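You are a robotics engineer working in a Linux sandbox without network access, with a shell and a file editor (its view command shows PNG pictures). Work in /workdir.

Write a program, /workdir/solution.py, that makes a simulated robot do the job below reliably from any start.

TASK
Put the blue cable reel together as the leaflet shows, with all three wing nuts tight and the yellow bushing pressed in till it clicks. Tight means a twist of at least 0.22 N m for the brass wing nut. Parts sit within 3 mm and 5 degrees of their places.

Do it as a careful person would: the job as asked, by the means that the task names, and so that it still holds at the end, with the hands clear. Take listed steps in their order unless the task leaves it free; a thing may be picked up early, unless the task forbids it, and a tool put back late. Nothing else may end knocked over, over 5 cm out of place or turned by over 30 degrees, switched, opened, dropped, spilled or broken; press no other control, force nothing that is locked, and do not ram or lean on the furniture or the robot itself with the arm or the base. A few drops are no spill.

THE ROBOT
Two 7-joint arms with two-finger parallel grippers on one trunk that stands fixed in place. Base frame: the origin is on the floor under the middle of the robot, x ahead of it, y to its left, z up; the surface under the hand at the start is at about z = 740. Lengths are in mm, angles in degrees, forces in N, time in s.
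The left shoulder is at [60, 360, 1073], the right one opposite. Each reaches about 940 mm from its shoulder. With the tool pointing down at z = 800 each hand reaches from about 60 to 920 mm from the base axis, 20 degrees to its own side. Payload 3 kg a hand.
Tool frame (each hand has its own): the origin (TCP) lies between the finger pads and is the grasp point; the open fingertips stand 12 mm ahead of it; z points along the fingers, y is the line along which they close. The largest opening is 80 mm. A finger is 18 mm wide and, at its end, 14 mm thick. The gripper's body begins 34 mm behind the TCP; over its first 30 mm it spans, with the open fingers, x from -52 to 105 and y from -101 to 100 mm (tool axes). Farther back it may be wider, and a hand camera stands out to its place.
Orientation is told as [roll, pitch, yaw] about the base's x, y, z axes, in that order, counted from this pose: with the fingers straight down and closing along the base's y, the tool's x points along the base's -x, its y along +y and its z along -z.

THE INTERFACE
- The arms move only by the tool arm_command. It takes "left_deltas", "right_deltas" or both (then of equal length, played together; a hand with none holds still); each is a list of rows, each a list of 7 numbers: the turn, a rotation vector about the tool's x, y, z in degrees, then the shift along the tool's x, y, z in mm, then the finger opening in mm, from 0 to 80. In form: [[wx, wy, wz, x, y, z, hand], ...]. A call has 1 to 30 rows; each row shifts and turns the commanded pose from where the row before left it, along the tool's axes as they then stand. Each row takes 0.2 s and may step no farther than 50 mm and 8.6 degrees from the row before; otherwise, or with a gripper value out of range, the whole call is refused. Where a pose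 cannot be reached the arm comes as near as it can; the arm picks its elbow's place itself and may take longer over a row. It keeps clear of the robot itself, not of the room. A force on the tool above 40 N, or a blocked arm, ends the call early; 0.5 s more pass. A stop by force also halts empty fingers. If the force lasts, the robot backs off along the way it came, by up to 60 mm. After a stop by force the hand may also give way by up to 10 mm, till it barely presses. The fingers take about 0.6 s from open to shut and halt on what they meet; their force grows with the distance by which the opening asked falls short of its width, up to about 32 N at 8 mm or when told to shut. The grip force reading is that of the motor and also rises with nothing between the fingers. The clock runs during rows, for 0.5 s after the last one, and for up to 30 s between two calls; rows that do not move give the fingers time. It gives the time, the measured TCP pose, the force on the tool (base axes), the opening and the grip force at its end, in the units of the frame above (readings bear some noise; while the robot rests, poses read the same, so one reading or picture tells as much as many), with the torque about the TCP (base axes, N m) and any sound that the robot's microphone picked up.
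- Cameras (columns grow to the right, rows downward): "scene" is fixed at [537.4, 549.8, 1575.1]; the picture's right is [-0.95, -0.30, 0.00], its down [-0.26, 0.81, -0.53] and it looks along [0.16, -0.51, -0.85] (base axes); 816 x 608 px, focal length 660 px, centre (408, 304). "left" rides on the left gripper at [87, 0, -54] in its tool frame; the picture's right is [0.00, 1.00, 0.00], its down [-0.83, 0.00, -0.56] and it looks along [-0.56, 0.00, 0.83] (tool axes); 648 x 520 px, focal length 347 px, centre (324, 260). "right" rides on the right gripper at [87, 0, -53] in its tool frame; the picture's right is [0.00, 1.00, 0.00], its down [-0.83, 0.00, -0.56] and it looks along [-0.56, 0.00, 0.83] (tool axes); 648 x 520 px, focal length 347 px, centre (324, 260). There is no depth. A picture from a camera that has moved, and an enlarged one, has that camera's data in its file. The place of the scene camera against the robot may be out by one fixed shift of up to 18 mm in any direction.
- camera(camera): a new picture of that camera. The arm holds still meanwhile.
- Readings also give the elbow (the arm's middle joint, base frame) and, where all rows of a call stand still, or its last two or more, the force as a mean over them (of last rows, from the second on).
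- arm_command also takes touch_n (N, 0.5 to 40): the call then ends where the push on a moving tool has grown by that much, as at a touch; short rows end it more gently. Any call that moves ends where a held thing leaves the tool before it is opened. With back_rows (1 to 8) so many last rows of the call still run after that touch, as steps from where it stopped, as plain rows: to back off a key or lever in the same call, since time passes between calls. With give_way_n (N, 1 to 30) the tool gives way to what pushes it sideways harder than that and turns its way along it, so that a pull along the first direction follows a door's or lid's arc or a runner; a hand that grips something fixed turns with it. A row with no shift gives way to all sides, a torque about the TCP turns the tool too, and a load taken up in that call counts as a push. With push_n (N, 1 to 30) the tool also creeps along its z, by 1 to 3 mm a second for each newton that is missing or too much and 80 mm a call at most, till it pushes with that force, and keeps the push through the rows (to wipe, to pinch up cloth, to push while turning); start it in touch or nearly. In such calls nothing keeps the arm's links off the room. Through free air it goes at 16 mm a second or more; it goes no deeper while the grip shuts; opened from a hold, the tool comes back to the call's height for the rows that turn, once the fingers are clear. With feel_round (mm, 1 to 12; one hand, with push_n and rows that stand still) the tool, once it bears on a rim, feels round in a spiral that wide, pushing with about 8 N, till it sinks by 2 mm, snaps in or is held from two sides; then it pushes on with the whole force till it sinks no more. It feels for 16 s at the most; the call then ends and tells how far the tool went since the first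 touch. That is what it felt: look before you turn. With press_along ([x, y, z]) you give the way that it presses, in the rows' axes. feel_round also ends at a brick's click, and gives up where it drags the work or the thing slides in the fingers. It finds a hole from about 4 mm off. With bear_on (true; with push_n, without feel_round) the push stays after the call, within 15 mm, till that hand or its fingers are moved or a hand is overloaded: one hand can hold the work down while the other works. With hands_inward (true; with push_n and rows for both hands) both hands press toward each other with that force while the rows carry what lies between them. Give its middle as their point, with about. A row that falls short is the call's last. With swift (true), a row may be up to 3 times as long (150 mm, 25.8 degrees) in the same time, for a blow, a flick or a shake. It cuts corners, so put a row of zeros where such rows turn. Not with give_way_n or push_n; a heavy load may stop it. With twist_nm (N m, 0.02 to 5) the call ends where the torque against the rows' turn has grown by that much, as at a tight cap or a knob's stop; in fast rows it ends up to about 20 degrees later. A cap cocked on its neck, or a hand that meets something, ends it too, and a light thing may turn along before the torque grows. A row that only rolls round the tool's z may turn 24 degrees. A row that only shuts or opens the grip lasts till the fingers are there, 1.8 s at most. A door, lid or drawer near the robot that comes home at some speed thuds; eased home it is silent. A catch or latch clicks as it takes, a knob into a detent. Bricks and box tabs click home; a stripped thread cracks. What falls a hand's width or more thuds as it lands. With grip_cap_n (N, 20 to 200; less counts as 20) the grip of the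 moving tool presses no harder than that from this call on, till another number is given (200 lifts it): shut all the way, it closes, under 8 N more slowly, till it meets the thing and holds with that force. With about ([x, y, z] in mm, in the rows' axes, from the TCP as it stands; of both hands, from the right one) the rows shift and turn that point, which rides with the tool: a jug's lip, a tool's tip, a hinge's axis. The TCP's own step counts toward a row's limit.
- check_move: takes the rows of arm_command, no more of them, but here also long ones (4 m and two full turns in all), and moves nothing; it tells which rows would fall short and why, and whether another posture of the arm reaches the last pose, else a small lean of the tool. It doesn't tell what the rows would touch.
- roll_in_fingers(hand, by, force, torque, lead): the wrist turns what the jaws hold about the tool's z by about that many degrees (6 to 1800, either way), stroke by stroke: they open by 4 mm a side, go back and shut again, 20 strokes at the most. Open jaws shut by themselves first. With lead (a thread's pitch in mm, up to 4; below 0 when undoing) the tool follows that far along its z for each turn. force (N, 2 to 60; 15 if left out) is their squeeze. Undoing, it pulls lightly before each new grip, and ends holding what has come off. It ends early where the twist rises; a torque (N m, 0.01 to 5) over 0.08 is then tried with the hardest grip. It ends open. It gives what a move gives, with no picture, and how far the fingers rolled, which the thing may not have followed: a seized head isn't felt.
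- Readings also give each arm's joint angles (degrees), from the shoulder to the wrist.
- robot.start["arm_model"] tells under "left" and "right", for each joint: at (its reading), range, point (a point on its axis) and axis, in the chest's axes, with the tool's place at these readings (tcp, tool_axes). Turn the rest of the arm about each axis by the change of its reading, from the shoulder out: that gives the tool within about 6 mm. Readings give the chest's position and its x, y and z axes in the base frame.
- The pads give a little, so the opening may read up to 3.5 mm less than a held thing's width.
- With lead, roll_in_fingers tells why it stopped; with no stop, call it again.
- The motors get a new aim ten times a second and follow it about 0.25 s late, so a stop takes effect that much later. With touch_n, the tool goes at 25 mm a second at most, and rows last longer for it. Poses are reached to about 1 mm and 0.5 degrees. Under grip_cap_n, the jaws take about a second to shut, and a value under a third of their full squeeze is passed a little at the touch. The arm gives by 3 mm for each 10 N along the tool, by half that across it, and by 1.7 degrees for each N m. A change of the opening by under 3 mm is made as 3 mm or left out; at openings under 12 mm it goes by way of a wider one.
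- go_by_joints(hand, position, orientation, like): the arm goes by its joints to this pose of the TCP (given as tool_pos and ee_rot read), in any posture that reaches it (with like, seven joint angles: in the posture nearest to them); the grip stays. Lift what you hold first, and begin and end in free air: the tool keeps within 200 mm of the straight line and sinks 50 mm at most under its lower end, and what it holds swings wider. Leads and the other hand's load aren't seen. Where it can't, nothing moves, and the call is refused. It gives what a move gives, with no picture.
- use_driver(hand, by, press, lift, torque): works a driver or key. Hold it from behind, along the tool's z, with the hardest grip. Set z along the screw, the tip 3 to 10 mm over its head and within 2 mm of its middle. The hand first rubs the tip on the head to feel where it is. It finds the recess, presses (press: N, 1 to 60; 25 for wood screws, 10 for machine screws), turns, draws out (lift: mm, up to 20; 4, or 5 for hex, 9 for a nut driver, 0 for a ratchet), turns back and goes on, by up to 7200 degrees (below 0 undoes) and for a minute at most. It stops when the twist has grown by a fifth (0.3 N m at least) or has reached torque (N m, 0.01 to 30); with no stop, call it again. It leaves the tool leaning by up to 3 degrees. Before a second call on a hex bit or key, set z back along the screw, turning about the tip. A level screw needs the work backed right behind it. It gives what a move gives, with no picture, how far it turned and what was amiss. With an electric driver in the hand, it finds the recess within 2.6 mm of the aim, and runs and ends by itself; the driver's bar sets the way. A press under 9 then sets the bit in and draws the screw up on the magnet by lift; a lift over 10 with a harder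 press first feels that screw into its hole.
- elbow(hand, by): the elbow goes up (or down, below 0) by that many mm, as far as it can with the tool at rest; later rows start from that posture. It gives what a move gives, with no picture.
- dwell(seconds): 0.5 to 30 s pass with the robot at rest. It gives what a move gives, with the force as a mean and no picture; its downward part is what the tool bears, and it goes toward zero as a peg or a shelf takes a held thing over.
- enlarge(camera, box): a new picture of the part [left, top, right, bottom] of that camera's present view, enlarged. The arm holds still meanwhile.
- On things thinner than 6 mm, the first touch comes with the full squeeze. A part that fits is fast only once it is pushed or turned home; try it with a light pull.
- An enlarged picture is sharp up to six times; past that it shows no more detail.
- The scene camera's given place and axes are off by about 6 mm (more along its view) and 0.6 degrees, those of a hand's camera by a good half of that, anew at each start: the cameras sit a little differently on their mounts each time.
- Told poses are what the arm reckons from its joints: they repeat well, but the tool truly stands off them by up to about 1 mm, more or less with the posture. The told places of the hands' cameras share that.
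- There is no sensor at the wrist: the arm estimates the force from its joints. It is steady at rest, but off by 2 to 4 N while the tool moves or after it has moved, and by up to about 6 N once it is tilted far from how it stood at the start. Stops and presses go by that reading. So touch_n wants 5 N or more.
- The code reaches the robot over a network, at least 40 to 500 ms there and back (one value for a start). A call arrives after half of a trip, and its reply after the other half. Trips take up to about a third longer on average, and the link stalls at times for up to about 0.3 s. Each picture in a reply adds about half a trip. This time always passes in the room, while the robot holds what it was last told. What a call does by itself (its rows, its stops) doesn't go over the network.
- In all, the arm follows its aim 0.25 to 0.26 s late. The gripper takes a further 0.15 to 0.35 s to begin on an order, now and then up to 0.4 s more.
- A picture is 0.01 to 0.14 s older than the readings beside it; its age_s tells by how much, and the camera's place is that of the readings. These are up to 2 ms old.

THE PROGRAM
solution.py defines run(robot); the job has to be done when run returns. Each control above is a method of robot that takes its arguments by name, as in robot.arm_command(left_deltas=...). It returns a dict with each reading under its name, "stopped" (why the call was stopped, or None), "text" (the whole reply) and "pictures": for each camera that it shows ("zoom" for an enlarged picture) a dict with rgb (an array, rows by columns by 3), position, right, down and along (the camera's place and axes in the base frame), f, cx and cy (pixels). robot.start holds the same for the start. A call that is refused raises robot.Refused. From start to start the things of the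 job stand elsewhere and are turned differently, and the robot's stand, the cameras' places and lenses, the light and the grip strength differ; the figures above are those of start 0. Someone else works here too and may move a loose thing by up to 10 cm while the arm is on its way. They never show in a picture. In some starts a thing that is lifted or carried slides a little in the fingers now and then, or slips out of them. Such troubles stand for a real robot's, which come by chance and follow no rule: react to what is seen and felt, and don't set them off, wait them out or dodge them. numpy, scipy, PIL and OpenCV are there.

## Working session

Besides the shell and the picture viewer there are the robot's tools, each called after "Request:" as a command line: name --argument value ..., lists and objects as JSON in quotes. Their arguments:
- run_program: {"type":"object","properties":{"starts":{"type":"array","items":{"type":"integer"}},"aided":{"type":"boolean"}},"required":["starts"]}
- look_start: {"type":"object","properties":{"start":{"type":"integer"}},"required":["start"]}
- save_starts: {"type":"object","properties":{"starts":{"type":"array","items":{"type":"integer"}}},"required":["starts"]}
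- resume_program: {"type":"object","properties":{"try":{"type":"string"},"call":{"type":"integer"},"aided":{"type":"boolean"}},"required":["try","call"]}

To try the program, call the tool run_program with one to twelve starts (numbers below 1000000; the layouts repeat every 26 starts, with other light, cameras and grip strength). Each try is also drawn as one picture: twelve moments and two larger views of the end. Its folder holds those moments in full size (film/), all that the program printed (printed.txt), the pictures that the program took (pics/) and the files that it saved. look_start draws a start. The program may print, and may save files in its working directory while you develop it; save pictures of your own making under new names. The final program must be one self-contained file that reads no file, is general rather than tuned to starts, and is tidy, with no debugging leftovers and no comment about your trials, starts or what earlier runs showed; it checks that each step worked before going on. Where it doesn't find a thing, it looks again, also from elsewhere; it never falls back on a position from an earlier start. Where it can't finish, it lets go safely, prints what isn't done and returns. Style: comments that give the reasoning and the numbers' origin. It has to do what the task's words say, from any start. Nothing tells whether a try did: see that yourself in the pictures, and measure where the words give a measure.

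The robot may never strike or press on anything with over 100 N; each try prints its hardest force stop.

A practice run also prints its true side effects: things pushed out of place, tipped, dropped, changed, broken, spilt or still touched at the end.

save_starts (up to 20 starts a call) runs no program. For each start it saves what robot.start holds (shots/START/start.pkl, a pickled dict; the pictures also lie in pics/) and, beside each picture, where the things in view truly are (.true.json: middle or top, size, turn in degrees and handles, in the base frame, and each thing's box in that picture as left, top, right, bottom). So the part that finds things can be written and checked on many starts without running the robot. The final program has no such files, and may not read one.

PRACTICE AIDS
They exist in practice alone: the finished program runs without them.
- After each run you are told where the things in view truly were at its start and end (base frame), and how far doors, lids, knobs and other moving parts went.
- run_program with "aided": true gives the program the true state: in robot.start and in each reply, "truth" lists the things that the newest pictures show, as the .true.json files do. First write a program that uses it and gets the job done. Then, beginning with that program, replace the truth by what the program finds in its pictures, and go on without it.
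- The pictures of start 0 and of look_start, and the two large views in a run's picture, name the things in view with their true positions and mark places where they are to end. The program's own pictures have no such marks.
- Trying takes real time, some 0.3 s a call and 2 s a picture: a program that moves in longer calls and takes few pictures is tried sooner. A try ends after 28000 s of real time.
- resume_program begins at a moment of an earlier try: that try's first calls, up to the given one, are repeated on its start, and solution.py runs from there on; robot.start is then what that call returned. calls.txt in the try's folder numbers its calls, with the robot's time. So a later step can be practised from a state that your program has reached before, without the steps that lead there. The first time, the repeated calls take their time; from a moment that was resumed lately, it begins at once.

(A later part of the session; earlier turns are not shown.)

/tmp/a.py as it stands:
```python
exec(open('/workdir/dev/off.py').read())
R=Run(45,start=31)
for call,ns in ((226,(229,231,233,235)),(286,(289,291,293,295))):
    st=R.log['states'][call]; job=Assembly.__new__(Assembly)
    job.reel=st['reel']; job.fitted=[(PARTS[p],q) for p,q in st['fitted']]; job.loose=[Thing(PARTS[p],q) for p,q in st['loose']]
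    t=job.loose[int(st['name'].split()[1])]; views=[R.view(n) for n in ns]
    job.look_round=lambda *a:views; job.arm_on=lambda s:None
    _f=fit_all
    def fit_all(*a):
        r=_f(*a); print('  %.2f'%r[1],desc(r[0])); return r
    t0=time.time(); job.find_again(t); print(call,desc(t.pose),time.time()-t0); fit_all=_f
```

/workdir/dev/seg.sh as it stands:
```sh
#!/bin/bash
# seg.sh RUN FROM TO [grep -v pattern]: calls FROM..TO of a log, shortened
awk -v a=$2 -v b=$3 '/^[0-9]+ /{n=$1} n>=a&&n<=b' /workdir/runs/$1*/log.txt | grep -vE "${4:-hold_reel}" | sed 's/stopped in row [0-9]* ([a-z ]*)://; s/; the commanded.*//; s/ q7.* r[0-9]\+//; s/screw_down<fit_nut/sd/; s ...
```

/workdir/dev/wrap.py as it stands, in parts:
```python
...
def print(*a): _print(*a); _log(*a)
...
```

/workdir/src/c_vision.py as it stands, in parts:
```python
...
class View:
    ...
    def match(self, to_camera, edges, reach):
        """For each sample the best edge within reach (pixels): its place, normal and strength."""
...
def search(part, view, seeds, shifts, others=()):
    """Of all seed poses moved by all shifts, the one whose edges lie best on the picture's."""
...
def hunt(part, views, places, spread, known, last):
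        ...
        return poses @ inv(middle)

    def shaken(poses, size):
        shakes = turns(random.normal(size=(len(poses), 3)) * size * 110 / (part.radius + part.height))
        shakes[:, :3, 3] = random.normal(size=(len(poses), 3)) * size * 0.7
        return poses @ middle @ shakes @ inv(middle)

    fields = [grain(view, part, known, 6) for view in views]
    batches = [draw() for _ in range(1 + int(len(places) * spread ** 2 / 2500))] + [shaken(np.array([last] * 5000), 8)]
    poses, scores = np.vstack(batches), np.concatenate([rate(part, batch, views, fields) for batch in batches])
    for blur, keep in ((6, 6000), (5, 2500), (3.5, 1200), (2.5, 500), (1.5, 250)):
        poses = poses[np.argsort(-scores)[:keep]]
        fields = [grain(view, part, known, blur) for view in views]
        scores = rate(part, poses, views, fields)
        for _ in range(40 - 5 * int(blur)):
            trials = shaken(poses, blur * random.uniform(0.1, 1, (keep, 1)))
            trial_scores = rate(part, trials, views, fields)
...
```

```bash
cd /workdir; sed -i 's/\[last\] \* 5000/[last] * 200/' src/c_vision.py; timeout 300 python3 /tmp/a.py; W=200 dev/seg.sh 045_start29 82 150 "all |look_round|is_seated|locate_held|look_at_reel" | head -70
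```

```text
  0.93 xyz [848.34 360.01 748.46] yaw -34.4 tilt 9.0
  0.61 xyz [847.55 360.35 742.57] yaw -34.4 tilt 9.1
  0.95 xyz [796.21 395.6  748.78] yaw -34.0 tilt 0.2
  0.95 xyz [796.21 395.61 748.78] yaw -34.0 tilt 0.2
  0.43 xyz [839.06 371.17 755.03] yaw 140.2 tilt 11.2
226 xyz [848.34 360.01 748.46] yaw -34.4 tilt 9.0 9.899727582931519
  0.87 xyz [848.   359.91 748.63] yaw -34.7 tilt 9.1
  0.89 xyz [847.95 359.87 748.59] yaw -34.8 tilt 9.2
  0.45 xyz [839.21 371.93 754.8 ] yaw 142.8 tilt 10.2
  0.51 xyz [852.89 370.95 744.75] yaw -137.2 tilt 88.1
  0.43 xyz [838.95 369.68 744.38] yaw 153.9 tilt 17.5
286 xyz [847.95 359.87 748.59] yaw -34.8 tilt 9.2 9.88205337524414
82 l carry<bring [757.6 86.4 864.5] y-35.1 l0.3 m0.10 w 7.6 g 32.2 
83 l bring<insert [757.3 87.2 857.2] y-35.1 l0.3 m0.11 w 7.6 g 31.7 
 fit see_reel<bring lower flange [84] 0.68 [703.7 11.4 740.2] y84.7 t0.0 ERR [-0.3 0.4 0.2] y0.7 truetilt 0 
85 l lower<insert [745.5 69.4 857.1] y-35.4 l0.0 m0.03 w 7.6 g 31.7 
86 l lower<insert [745.3 69.4 852.6] y-35.9 l0.0 m0.12 w 7.6 g 32.0 
87 l lower<insert [745.9 69.4 846. ] y-35.9 l0.0 m0.00 w 7.6 g 32.1 touch
88 l insert<fit_stave [745.6 69.1 857.8] y-35.9 l0.0 m-0.11 w 7.6 g 32.2 
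89 l bring<insert [756.4 85.9 857.3] y-35.4 l0.0 m0.01 w 7.6 g 31.5 
 fit see_reel<bring lower flange [90] 0.67 [703.3 11.5 740.1] y84.7 t0.0 ERR [-0.7 0.5 0.1] y0.7 truetilt 0 
91 l lower<insert [745.4 69.7 857.7] y-35.4 l1.1 m0.03 w 7.6 g 31.8 
92 l lower<insert [745.1 69.7 852.4] y-35.4 l1.1 m0.13 w 7.6 g 32.1 
93 l lower<insert [745.8 69.5 846.1] y-35.4 l1.1 m0.09 w 7.6 g 31.7 touch
94 l insert<fit_stave [745.3 69.5 857.8] y-35.4 l1.1 m-0.07 w 7.6 g 31.6 
95 l bring<insert [756. 86.2 857.2] y-35.4 l1.1 m0.13 w 7.6 g 32.1 
 fit see_reel<bring lower flange [96] 0.69 [703.5 11.3 739.9] y84.7 t0.0 ERR [-0.5 0.3 -0.1] y0.7 truetilt 0 
97 l lower<insert [746. 71. 857.3] y-36.0 l1.8 m0.07 w 7.6 g 32.0 
98 l lower<insert [745.8 71. 851.7] y-36.0 l2.1 m0.11 w 7.6 g 32.6 
99 l lower<insert [746.3 70.3 840.1] y-35.6 l2.2 m0.14 w 7.6 g 31.3 touch
101 l fit_stave<g [669.5 75.6 840.7] y29.5 l2.4 m-0.19 w 7.6 g 31.8 
102 l let_go<fit_stave [669.5 75.7 840.7] y29.7 l2.3 m-0.08 w 19.5 g 0.0 
103 l let_go<fit_stave [669.6 75.9 862.5] y29.7 l2.3 m-0.20 w 19.5 g 0.1 
 fit locate<see_reel lower flange [106] 0.83 [702.8 13.5 739.9] y149.0 t0.0 ERR [-1.2 1.5 -0.1] y1.0 truetilt 0 
== STATE 106 fit_stave
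 HOLD left stave cost 0 w7 lean 0 -> 0 [739.7 74.8 748. ] y59.0 t0.0
109 l grip<take [706.2 269.4 929.6] y-106.3 l0.3 m-0.02 w 29.4 g 0.1 
110 l grip<take [706.4 269.8 873.4] y-106.3 l0.1 m0.11 w 29.4 g 0.1 
 fit locate<grip stave [111] 0.84 [705. 269.7 748. ] y-16.3 t0.0 ERR [-0.8 -0.2 0.5] y0.7 truetilt 0 
112 l grip<take [704.9 269.6 861.7] y-106.2 l0.1 m0.07 w 29.4 g 0.1 
113 l grip<take [705. 269.4 840.1] y-106.2 l0.1 m0.06 w 29.4 g 0.0 
114 l grip<take [705. 269.5 840.2] y-106.2 l0.1 m0.05 w 7.6 g 31.7 
115 l grip<take [704.9 269.5 846. ] y-106.2 l0.1 m-0.16 w 7.6 g 32.1 
116 l carry<bring [750.3 91.8 864. ] y-31.2 l0.1 m-0.03 w 7.6 g 31.9 
117 l bring<insert [750. 92. 857.1] y-31.0 l0.1 m0.05 w 7.6 g 32.6 
 fit see_reel<bring lower flange [118] 0.92 [703. 12.9 740. ] y149.0 t0.0 ERR [-1. 0.9 0. ] y1.0 truetilt 0 
119 l lower<insert [740.1 74.4 857.8] y-31.0 l0.1 m0.02 w 7.6 g 32.2 
120 l lower<insert [740. 74.6 852.2] y-31.0 l0.1 m0.16 w 7.6 g 31.9 
121 l lower<insert [740. 74.2 845.7] y-30.9 l0.1 m0.15 w 7.6 g 31.9 touch
122 l insert<fit_stave [740.3 74.3 857.1] y-31.4 l0.1 m-0.11 w 7.6 g 31.8 
123 l bring<insert [750.3 91.1 856.8] y-31.5 l0.1 m-0.01 w 7.6 g 31.9 
 fit see_reel<bring lower flange [124] 0.89 [703. 12.8 740.1] y149.0 t0.0 ERR [-0. 0.8 0.1] y1.0 truetilt 0 
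125 l lower<insert [739.8 74.9 857.7] y-31.4 l0.8 m-0.05 w 7.6 g 32.4 
126 l lower<insert [740. 73.9 852.3] y-31.4 l0.8 m0.07 w 7.6 g 32.2 
127 l lower<insert [741.1 73.9 845.3] y-31.4 l1.0 m0.04 w 7.6 g 32.3 touch
128 l insert<fit_stave [739.8 74.7 856.8] y-31.4 l0.7 m-0.05 w 7.6 g 32.3 
129 l bring<insert [749.8 90.9 857.4] y-31.4 l0.8 m-0.08 w 7.6 g 32.1 
 fit see_reel<bring lower flange [130] 0.91 [702.5 13. 740. ] y149.0 t0.0 ERR [-0.5 -0. 0. ] y1.0 truetilt 0 
131 l lower<insert [740.2 75.6 857.1] y-31.1 l2.1 m0.02 w 7.6 g 32.1 
132 l lower<insert [739.8 75.8 851.9] y-31.1 l2.1 m0.12 w 7.6 g 31.7 
133 l lower<insert [739.8 75.2 845.7] y-31.1 l2.2 m0.04 w 7.6 g 31.7 touch
134 l insert<fit_stave [740.2 75.3 856.6] y-31.1 l2.1 m-0.14 w 7.6 g 32.4 
135 l bring<insert [750.2 91.9 856.6] y-31.6 l2.5 m0.00 w 7.6 g 31.7 
 fit see_reel<bring lower flange [136] 0.94 [702.2 13.3 740.2] y149.0 t0.0 ERR [-0.8 0.3 0.2] y1.0 truetilt 0 
137 l lower<insert [738.9 76.2 856.7] y-31.7 l3.5 m0.02 w 7.6 g 32.2 
138 l lower<insert [738.8 76.4 852. ] y-31.7 l3.5 m0.13 w 7.6 g 32.0 
139 l lower<insert [739.4 74.8 845.4] y-31.6 l3.6 m0.13 w 7.6 g 31.7 touch
140 l insert<fit_stave [738.5 75.6 856.8] y-31.7 l3.5 m-0.03 w 7.6 g 31.7 
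141 l bring<insert [749.1 92.5 857.1] y-31.7 l3.5 m0.08 w 7.6 g 32.1 
 fit see_reel<bring lower flange [142] 0.95 [702. 13.6 740.1] y149.0 t0.0 ERR [-0. 0.6 0.1] y1.0 truetilt 0 
143 l lower<insert [738.3 73.8 857.2] y-31.6 l3.9 m-0.02 w 7.6 g 32.1 
144 l lower<insert [738.4 74.3 851.9] y-31.2 l4.2 m0.18 w 7.6 g 32.2 
145 l lower<insert [738.5 74.1 845.2] y-31.2 l4.3 m0.08 w 7.6 g 32.0 touch
146 l insert<fit_stave [737.6 73.7 857. ] y-31.2 l4.2 m-0.03 w 7.6 g 31.9 
147 l bring<insert [748.8 92.3 857.4] y-31.7 l4.2 m0.03 w 7.6 g 31.8 
 fit see_reel<bring lower flange [148] 0.93 [701.9 13.6 740.3] y148.9 t0.0 ERR [-0.1 0.6 0.3] y0.9 truetilt 0 
149 l lower<insert [740.4 74.5 856.6] y-31.6 l5.0 m-0.04 w 7.6 g 32.1 
150 l lower<insert [740.5 74.6 851.4] y-31.6 l5.0 m0.08 w 7.6 g 32.0 
```

```bash
cd /workdir; python3 - <<'P'
import re,glob
for f in sorted(glob.glob('runs/04[1-5]*/log.txt')):
    L=open(f).read().split('\n'); seq=[]; out=[]; errs=[]
    for l in L:
        m=re.match(r'(\d+) (.) lower<insert \[(.*?)\] y(\S+) l(\S+).*touch',l)
        if m: seq.append('%.0f'%(float(m[3].split()[2])-840))
        m=re.search(r'see_reel<bring lower flange .* ERR \[(.*?)\] y(\S+)',l)
        if m: errs.append(float(m[2]))
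        if l.startswith('== STATE'):
            if 'fit_stave' in l or 'astray' in l and seq: out.append('/'.join(seq))
            seq=[]
    print(f[5:-8],*out,' yawerr',' '.join('%.1f'%e for e in errs[:14]))
P
```

```text
041_start0 0 -0 0 -0 -1  yawerr -0.4 -0.8 0.3 -0.7 0.3 0.0 -0.7
041_start3 18/18/10 -0 0 0 0 0  yawerr 0.1 -0.1 -0.0 -0.0 0.4 -0.1 1.0 0.6 0.9
042_start4 -0 0 0 0 0 0  yawerr -0.1 -0.3 0.6 -0.3 0.0 0.3 -0.2
042_start5 -0 -0 0 -0 -1 -0  yawerr -0.5 -0.6 0.3 -0.3 0.2 -0.1 0.0
043_start10 -0 -1 -0 9 6/-0 -1  yawerr -0.2 -0.4 -0.2 -0.8 -0.2 -0.4 -0.4 -0.4
043_start6 0 -0 6/1 0 -1 0  yawerr 0.1 -0.4 -0.0 -0.5 -0.5 -0.4 -0.5 0.1
044_start11 0 0 -1 -0 -0 -0  yawerr 0.2 0.1 -0.2 0.2 0.7 -0.4 -0.1
044_start12 0 -0 -0 0 -0 -0  yawerr -0.0 -0.3 -0.1 -0.5 0.4 -0.5 -0.2
044_start8 0 -1 -1 -0 -1 2  yawerr 0.6 0.8 0.3 -0.4 0.1 0.3 0.0
044_start9 0 -1 0 0 -1 -1  yawerr 0.1 0.1 -0.1 0.2 0.2 0.0 0.2
045_start29 0 6/6/0 6/5/6/5/5/-0 6/1 -0 0  yawerr 0.4 -0.6 0.7 0.7 0.7 1.0 1.0 1.0 1.0 1.0 0.9 0.7 0.7 1.3
045_start31 0 0 0 7 14/14/7 2 0  yawerr -0.6 -0.8 -0.2 -1.2 -0.8 0.5 0.5 0.5 -0.5 -0.0
045_start32 1 -0 0 0 0 0  yawerr 0.6 0.3 0.9 0.3 -0.1 0.3 0.1
045_start34 6/6/0 6/0 6/6/6/0 0 1 1  yawerr -1.3 -1.0 -1.0 -1.0 -1.0 -1.0 -1.2 -1.2 -1.2 -1.2 -1.2 0.0 -0.9
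045_start36 0 -0 0 -1 -0 -0  yawerr 0.7 0.6 0.7 0.1 0.4 -0.3 0.1
045_start38 -0 0 -0 -1 0 0  yawerr -1.0 -1.3 -0.5 -0.9 -0.5 -1.4 -0.5
```

```bash
cd /workdir && wc -l src/*.py && cat mk.sh && cat src/a_geometry.py src/b_parts.py
```

```text
  102 src/a_geometry.py
  302 src/b_parts.py
  397 src/c_vision.py
  221 src/d_arm.py
  820 src/e_job.py
 1842 total
#!/bin/bash
cd /workdir; if [ "$1" = final ]; then cat src/[a-e]*.py > solution.py; else cat src/[a-e]*.py dev/wrap.py $2 > solution.py; fi; python3 -m py_compile solution.py && wc -l solution.py
"""Puts the blue cable reel together in the leaflet's order: axle tube, three staves, the other
three staves, upper flange, three wing nuts, bushing.

Parts are found with the hand cameras, by fitting models of their edges to the pictures. Each one
is looked at just before it is gripped and again in the fingers, is set down by touch, and is
checked in its place. Lengths are in mm, angles in degrees, forces in N and torques in N m. Poses
are 4 x 4 matrices in the base frame.
"""
import collections
import contextlib
import functools
import itertools
import re

import cv2
import numpy as np
from numpy.linalg import inv, norm
from scipy.ndimage import binary_erosion, gaussian_filter1d, maximum_filter
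from scipy.spatial.transform import Rotation

TABLE = 740.0                               # height of the work surface, as the task gives it
DOWN = np.diag([-1.0, 1.0, -1.0, 1.0])      # the tool at orientation [0, 0, 0]
FINGERTIP = 13.3                            # ahead of the TCP, measured by touching the table


class Stuck(Exception):
    """A step could not be done, retries included."""


class Astray(Exception):
    """A thing is not where it was taken to be, on the table or in the fingers."""

    def __init__(self, thing):
        super().__init__(f"the {thing.part.name} goes astray")
        self.thing = thing


# ---------------------------------------------------------------- poses

def nudge(x=0.0, y=0.0, z=0.0, rx=0.0, ry=0.0, rz=0.0):
    """The pose made of a shift and a rotation vector."""
    pose = np.eye(4)
    pose[:3, :3] = cv2.Rodrigues(np.radians([rx, ry, rz], dtype=float))[0]
    pose[:3, 3] = x, y, z
    return pose


def upright(place, z, yaw=0.0):
    return nudge(place[0], place[1], z, rz=yaw)


def at_height(pose, z):
    return nudge(z=z - pose[2, 3]) @ pose


def apply(pose, points):
    return points @ pose[:3, :3].T + pose[:3, 3]


def unit(angle):
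    """Level unit vectors at these headings."""
    angle = np.radians(angle)
    return np.stack([np.cos(angle), np.sin(angle), 0 * angle], -1)


def heading(vector):
    return np.degrees(np.arctan2(vector[1], vector[0]))


def wrap(angle, period=360.0):
    return (angle + period / 2) % period - period / 2


def turn_of(pose):
    return Rotation.from_matrix(pose[:3, :3]).as_rotvec(degrees=True)


def tilt(pose):
    """Angle between a pose's z and the vertical, whichever way it points."""
    return np.degrees(np.arccos(min(abs(pose[2, 2]), 1.0)))


def apart(a, b):
    """Level distance between two poses."""
    return norm(a[:2, 3] - b[:2, 3])


def distinct(poses, distance):
    """The poses, less those that lie within the distance of an earlier one."""
    kept = []
    for pose in poses:
        if all(apart(pose, other) > distance for other in kept):
            kept.append(pose)
    return kept


def grid(span, step, axes=np.eye(3)[:2]):
    """Shifts on a square grid along two axes."""
    ticks = np.arange(-(span // step), span // step + 1) * step
    return np.array(list(itertools.product(ticks, ticks))) @ axes


# ---------------------------------------------------------------- the parts' shapes
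# Sizes were measured in close pictures of the parts. Each part's frame has its origin in the
# middle of its foot and z up. An edge is an array with one row for each sample: point, tangent,
# outward direction, and the mix of red, green, blue and warmth that is higher inside than outside.

BLUE = np.array([-1.0, 0.0, 1.0, 0.0])
YELLOW = np.array([0.0, 0.0, 0.0, 1.0])     # brass and the bushing are warmer than wood, also in shade
PALE = np.array([0.0, 0.0, 1.0, 0.0])       # bare steel has more blue than wood or the flanges
LIGHT = np.array([0.5, 0.5, 0.5, 0.0])
ANY = np.zeros(4)                           # for edges whose contrast depends on the background
UP = np.array([0.0, 0.0, 1.0])


def edge(points, tangents, outward, tint):
    columns = np.broadcast_arrays(np.reshape(points, (-1, 3)), tangents, outward)
    return np.hstack([*columns, np.tile(tint, (len(columns[0]), 1))])


def arc(radius, z, angles, tint, centre=0.0):
    return edge(centre + radius * unit(angles) + z * UP, unit(angles + 90), unit(angles), tint)


def line(start, end, count, outward, tint):
    start, end = np.asarray(start, float), np.asarray(end, float)
    points = start + np.outer((np.arange(count) + 0.5) / count, end - start)
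    return edge(points, (end - start) / norm(end - start), outward, tint)


def around(count):
    return np.arange(count) * 360.0 / count


def facing(eye, radius, count, centre=0.0):
    """Headings round an upright cylinder: those that face the eye, and the others."""
    angles = around(count)
    near = unit(angles) @ (eye - centre) > radius
    return angles[near], angles[~near]


def flanks(eye, radius, low, high, count, tint, centre=0.0):
    """The two outlines of an upright cylinder as the eye sees it."""
    offset = (eye - centre)[:2]
    spread = np.degrees(np.arccos(radius / max(norm(offset), radius)))
    sides = unit(heading(offset) + np.array([-spread, spread]))
    return np.vstack([line(centre + radius * side + low * UP, centre + radius * side + high * UP,
                           count, side, tint) for side in sides])


def in_ring(points, inner, outer, low, high, centre=(0.0, 0.0)):
    radius = np.hypot(points[..., 0] - centre[0], points[..., 1] - centre[1])
    return (radius >= inner) & (radius < outer) & (points[..., 2] > low) & (points[..., 2] < high)


class Rod:
    """A tie rod of the lower flange. Its last 15 mm are bright thread with a tapered tip."""
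    name, radius, height, symmetry = "tie rod", 3.0, 122.0, 0

    @staticmethod
    def edges(eye, centre=np.zeros(3)):
        towards = heading(eye - centre)
        return np.vstack([flanks(eye, 3, 112, 119, 6, PALE, centre),
                          arc(2, 122, towards + np.linspace(130, 230, 6), PALE, centre)])

    @staticmethod
    def solid(points):
        return in_ring(points, 0, 3, 0, 120)


class LowerFlange:
    """Its x points at one of the three rods; the six staves' slots lie 30 degrees off the rods."""
    name, radius, height, symmetry = "lower flange", 120.0, 122.0, 120
    crown = np.vstack([arc(120, 10, around(180), BLUE), arc(75.7, 10, around(60), -PALE)])
    rods = 54 * unit(around(3))

    @classmethod
    def edges(cls, eye):
        # The groove is dark. Its outer wall's chamfer is lit only where it faces the eye.
        angles = around(60) + 3
        steepness = (unit(angles) @ eye - 76) / eye[2]
        return np.vstack([
            arc(120, 8.2, facing(eye, 120, 72)[1], BLUE),
            arc(75.7, 14, angles[steepness < -0.25], -PALE),
            arc(77.3, 16.7, angles[steepness > 0], -PALE),
            arc(65.7, 16.7, heading(eye) + np.linspace(75, 285, 30), PALE),
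            arc(7.6, 30, around(12), -BLUE),                                # the spigot's dark end
            *[Rod.edges(eye, rod) for rod in cls.rods],
            *[arc(3, 107.3, heading(eye - rod) + np.linspace(-30, 30, 3), PALE, rod) for rod in cls.rods]])

    @classmethod
    def solid(cls, points):
        rods = np.any([Rod.solid(points - rod) for rod in cls.rods], 0)
        walls = in_ring(points, 61, 65, 0, 16) | in_ring(points, 78, 82, 0, 16)
        return rods | walls | in_ring(points, 0, 120, 0, 8) | in_ring(points, 0, 12, 0, 28)


class UpperFlange:
    """Its x points at one of the three holes."""
    name, radius, height, symmetry = "upper flange", 120.0, 31.0, 120
    crown = arc(120, 15, around(180), BLUE)

    @classmethod
    def edges(cls, eye):
        return np.vstack([
            arc(119.4, 16.5, facing(eye, 120, 90)[1], BLUE),
            arc(17, 31, around(30), -PALE),                                 # the collar's bore
            arc(22.6, 31, heading(eye) + np.linspace(-55, 55, 12), PALE),
            *[cls.hole(eye, rod) for rod in LowerFlange.rods]])

    @staticmethod
    def hole(eye, centre):
        return arc(4, 15, around(12), -PALE, centre)

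    @staticmethod
    def solid(points):
        return in_ring(points, 17, 120, 8, 15) | in_ring(points, 17, 22.6, 0, 31) | in_ring(points, 64, 80, 0, 9)


class ClosedReel(UpperFlange):
    """The upper flange in its place, where the rods' bright tips fill its holes."""

    @staticmethod
    def hole(eye, centre):
        return Rod.edges(eye, centre - 96 * UP)


class Tube:
    name, radius, height, symmetry = "axle tube", 16.0, 91.0, 0
    crown = np.vstack([arc(16, 91, around(30), PALE), arc(13, 91, around(30), -PALE)])

    @classmethod
    def edges(cls, eye):
        return np.vstack([cls.crown, flanks(eye, 16, 10, 85, 12, ANY),
                          arc(16, 0, heading(eye) + np.linspace(-60, 60, 12), ANY)])

    @staticmethod
    def solid(points):
        return in_ring(points, 13, 16, 0, 91)


class Stave:
    """A sector of the barrel. Its origin is in the middle of the wall and its x points outward."""
    name, radius, height, symmetry = "stave", 36.0, 95.0, 360
    axis = np.array([-71.5, 0.0, 0.0])
    inner, outer, half = 68.0, 75.0, 28.25
    crown = np.vstack([arc(outer, 95, np.linspace(-27, 27, 20), LIGHT, axis),
                       arc(inner, 95, np.linspace(-27, 27, 20), -LIGHT, axis)])

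    @classmethod
    def edges(cls, eye):
        angles = np.linspace(-26, 26, 18)
        found = [arc(radius, z, angles[::step], ANY, cls.axis)
                 for radius in (cls.inner, cls.outer) for z, step in ((95, 1), (0, 2))]
        for sign in (-1, 1):
            along = unit(sign * (cls.half + 90))
            a, b = (cls.axis + radius * unit(sign * cls.half) for radius in (cls.inner, cls.outer))
            found += [line(a + z * UP, b + z * UP, count, along, ANY) for z, count in ((0, 5), (95, 9))]
            found += [line(corner + 5 * UP, corner + 95 * UP, 12, along, ANY) for corner in (a, b)]
        back = flanks(eye, cls.outer, 5, 95, 12, ANY, cls.axis)
        return np.vstack([*found, back[back[:, 6] > np.cos(np.radians(cls.half))]])

    @classmethod
    def solid(cls, points):
        points = points - cls.axis
        return (in_ring(points, cls.inner, cls.outer, 0, 95)
                & (abs(points[..., 1]) < points[..., 0] * np.tan(np.radians(cls.half))))


class HeldStave(Stave):
    """In the fingers, only a stave's short end edges tell how far it has slid, so they count threefold."""

    @classmethod
    def edges(cls, eye):
        edges = Stave.edges(eye)
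        ends = edges[(edges[:, 5] == 0) & (abs(edges[:, 7]) > 0.8)]
        return np.vstack([edges, ends, ends])


class Nut:
    """Its x runs along the wings."""
    name, radius, height, symmetry = "wing nut", 17.0, 19.0, 180
    on_side = 119.0     # its tilt when it rests on the hub's rim and the wings' tips
    crown = np.vstack([arc(7.5, 8, around(20), YELLOW), arc(3.35, 8, around(12), -LIGHT)])
    wing = np.array([(7.5, 2.0), (11.8, 2.5), (16.9, 10.7), (17.1, 15.5), (16.1, 18.6), (10.0, 18.4),
                     (5.7, 8.0)])           # outline of a wing: distance from the axis, height

    @classmethod
    def edges(cls, eye):
        near, far = facing(eye, 7.5, 24)
        found = [arc(3.35, 8.1, around(14), -LIGHT), arc(7.5, 0, near, YELLOW), arc(7.5, 8.1, far, YELLOW),
                 flanks(eye, 7.5, 1, 7, 3, YELLOW)]
        for end, side in itertools.product((-1, 1), repeat=2):
            corners = np.array([(end * x, side * 1.7, z) for x, z in cls.wing[1:]])
            for a, b in zip(corners, corners[1:]):
                outward = end * np.cross([0, 1, 0], b - a) / norm(b - a)
                # An edge is part of the outline where just one of its two faces is seen.
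                rim_seen, face_seen = outward @ (eye - a) > 0, side * (eye - a)[1] > 0
                if rim_seen != face_seen:
                    found.append(line(a, b, int(norm(b - a) / 2) + 1,
                                      [0, side, 0] if rim_seen else outward, YELLOW))
        return np.vstack(found)

    @staticmethod
    def solid(points):
        x, y, z = np.moveaxis(abs(points), -1, 0)
        wings = (y < 1.7) & (x < 17) & (x > 2.5 + 0.41 * z) & (z > 1.6 * x - 16.4) & (z < 18.5)
        return wings & (points[..., 2] > 2) | in_ring(points, 3.35, 7.5, 0, 8.1)


class Bushing:
    name, radius, height, symmetry = "bushing", 21.0, 22.0, 0
    crown = np.vstack([arc(20.5, 21, around(40), YELLOW), arc(9, 21, around(20), -LIGHT)])

    @staticmethod
    def edges(eye):
        return np.vstack([arc(9, 22, around(24), -LIGHT), arc(20, 22, facing(eye, 20, 40)[1], YELLOW),
                          arc(15.6, 0, heading(eye) + np.linspace(-45, 45, 10), YELLOW),
                          flanks(eye, 21, 13, 20, 4, YELLOW)])

    @staticmethod
    def solid(points):
        return in_ring(points, 9, 15.6, 0, 22) | in_ring(points, 9, 21, 11.7, 21)


class Comb:
    """The stand that the staves come in; only ever an obstacle. Its x is the staves' x."""
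    name, radius, height = "comb", 138.0, 24.0
    steps = (63, 0), (-63, 0), (0, 104), (0, -104)      # from a stave to its neighbours

    @staticmethod
    def solid(points):
        x, y, z = points[..., 0], abs(points[..., 1]), points[..., 2]
        # Each stave stands between a short post and a long bar.
        posts = (abs(wrap(x + 8.5, 63)) < 4) & (abs(y - 52) < 8) | (abs(wrap(x - 10.5, 63)) < 4) & (abs(y - 52) < 25)
        return (abs(x) < 96) & (y < 101) & (z > 0) & (z < np.where(posts, 24, 8))


def end_for_end(part):
    """The turn after which a stave or the tube is the same as before."""
    return nudge(z=part.height, rx=180)


@functools.lru_cache(None)
def cloud(part):
    """Points that fill a part, close enough together to catch a rod; shuffled, so that any slice is a fair sample."""
    across, up = np.arange(-part.radius, part.radius + 1, 3.0), np.arange(part.height - 0.3, 0, -2.0)
    points = np.stack(np.meshgrid(across, across, up), -1).reshape(-1, 3)
    return np.random.default_rng(0).permutation(points[part.solid(points)])


@functools.lru_cache(None)
def skin(part):
    """Points just under a part's surface, and their spacing."""
    step = max(part.radius, part.height) / 90
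    across, up = np.arange(-part.radius - step, part.radius + 2 * step, step), np.arange(-step / 2, part.height + step, step)
    points = np.stack(np.meshgrid(across, across, up), -1)
    inside = part.solid(points)
    return points[inside & ~binary_erosion(inside)], step


def outline(part, eye, count=60):
    """The edge round a part as the eye sees it, from whichever side."""
    points, step = skin(part)
    towards = eye - UP * part.height / 2
    axes = Rotation.align_vectors(towards, UP)[0].as_matrix()
    seen = (points - eye) @ axes
    cells = np.round(seen[:, :2] / seen[:, 2:] * -norm(towards) / (1.5 * step)).astype(int)
    cells -= cells.min(0) - 2
    owner = np.full(cells.max(0)[::-1] + 3, -1)
    owner[cells[:, 1], cells[:, 0]] = np.arange(len(points))
    border = max(cv2.findContours(np.uint8(owner >= 0), cv2.RETR_EXTERNAL, cv2.CHAIN_APPROX_NONE)[0], key=len)[:, 0]
    picks = np.arange(count) * len(border) // count
    tangents = (np.roll(border, 4, 0) - np.roll(border, -4, 0))[picks] @ axes[:, :2].T
    tangents /= norm(tangents, axis=1, keepdims=True) + 1e-9
    outward = np.cross(tangents, axes[:, 2])
    return edge(points[owner[border[picks, 1], border[picks, 0]]] + step * outward, tangents, outward,
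                YELLOW if part in (Nut, Bushing) else ANY)


def under_hand(opening, depth=35):
    """Points of the tool's frame on the fingers and in the body, up to that far behind the TCP."""
    layers = -np.arange(34, depth, 22)
    body = [*itertools.product(np.linspace(-32, 32, 7), np.linspace(-101, 101, 18), layers),
            *itertools.product(np.linspace(-52, 105, 14), np.linspace(-30, 30, 6), layers)]
    finger = (0, FINGERTIP), (7, FINGERTIP), (14, FINGERTIP), (22, -10), (30, -18), (38, -26)
    return np.array([*body, *[(x, side * (opening / 2 + y), z) for x in (-9, 0, 9) for side in (-1, 1) for y, z in finger]])


def in_hand(points, opening, margin=0.0):
    """Which points of the tool's frame lie in the fingers, their slanting links or the body.

    Within the bounds that the task gives, the body is seen to be a cross: a slab along y and the
    camera's bracket along x. The wrist behind it is taken to fill the bounds.
    """
    x, z = points[..., 0], points[..., 2]
    y = abs(points[..., 1]) - opening / 2
    fingers = ((abs(x) < 9 + margin) & (z < FINGERTIP + min(margin, 1)) & (y > -margin)
               & (y < 14 + margin + np.maximum(-z - 2, 0)) & (y > -z - 18 - margin))
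    body = ((x > -52 - margin) & (x < 105 + margin) & (abs(points[..., 1]) < 101 + margin)
            & ((abs(x) < 32 + margin) | (abs(points[..., 1]) < 30 + margin) | (z < -100)))
    return np.where(z < -34 + margin, body, fingers)
```

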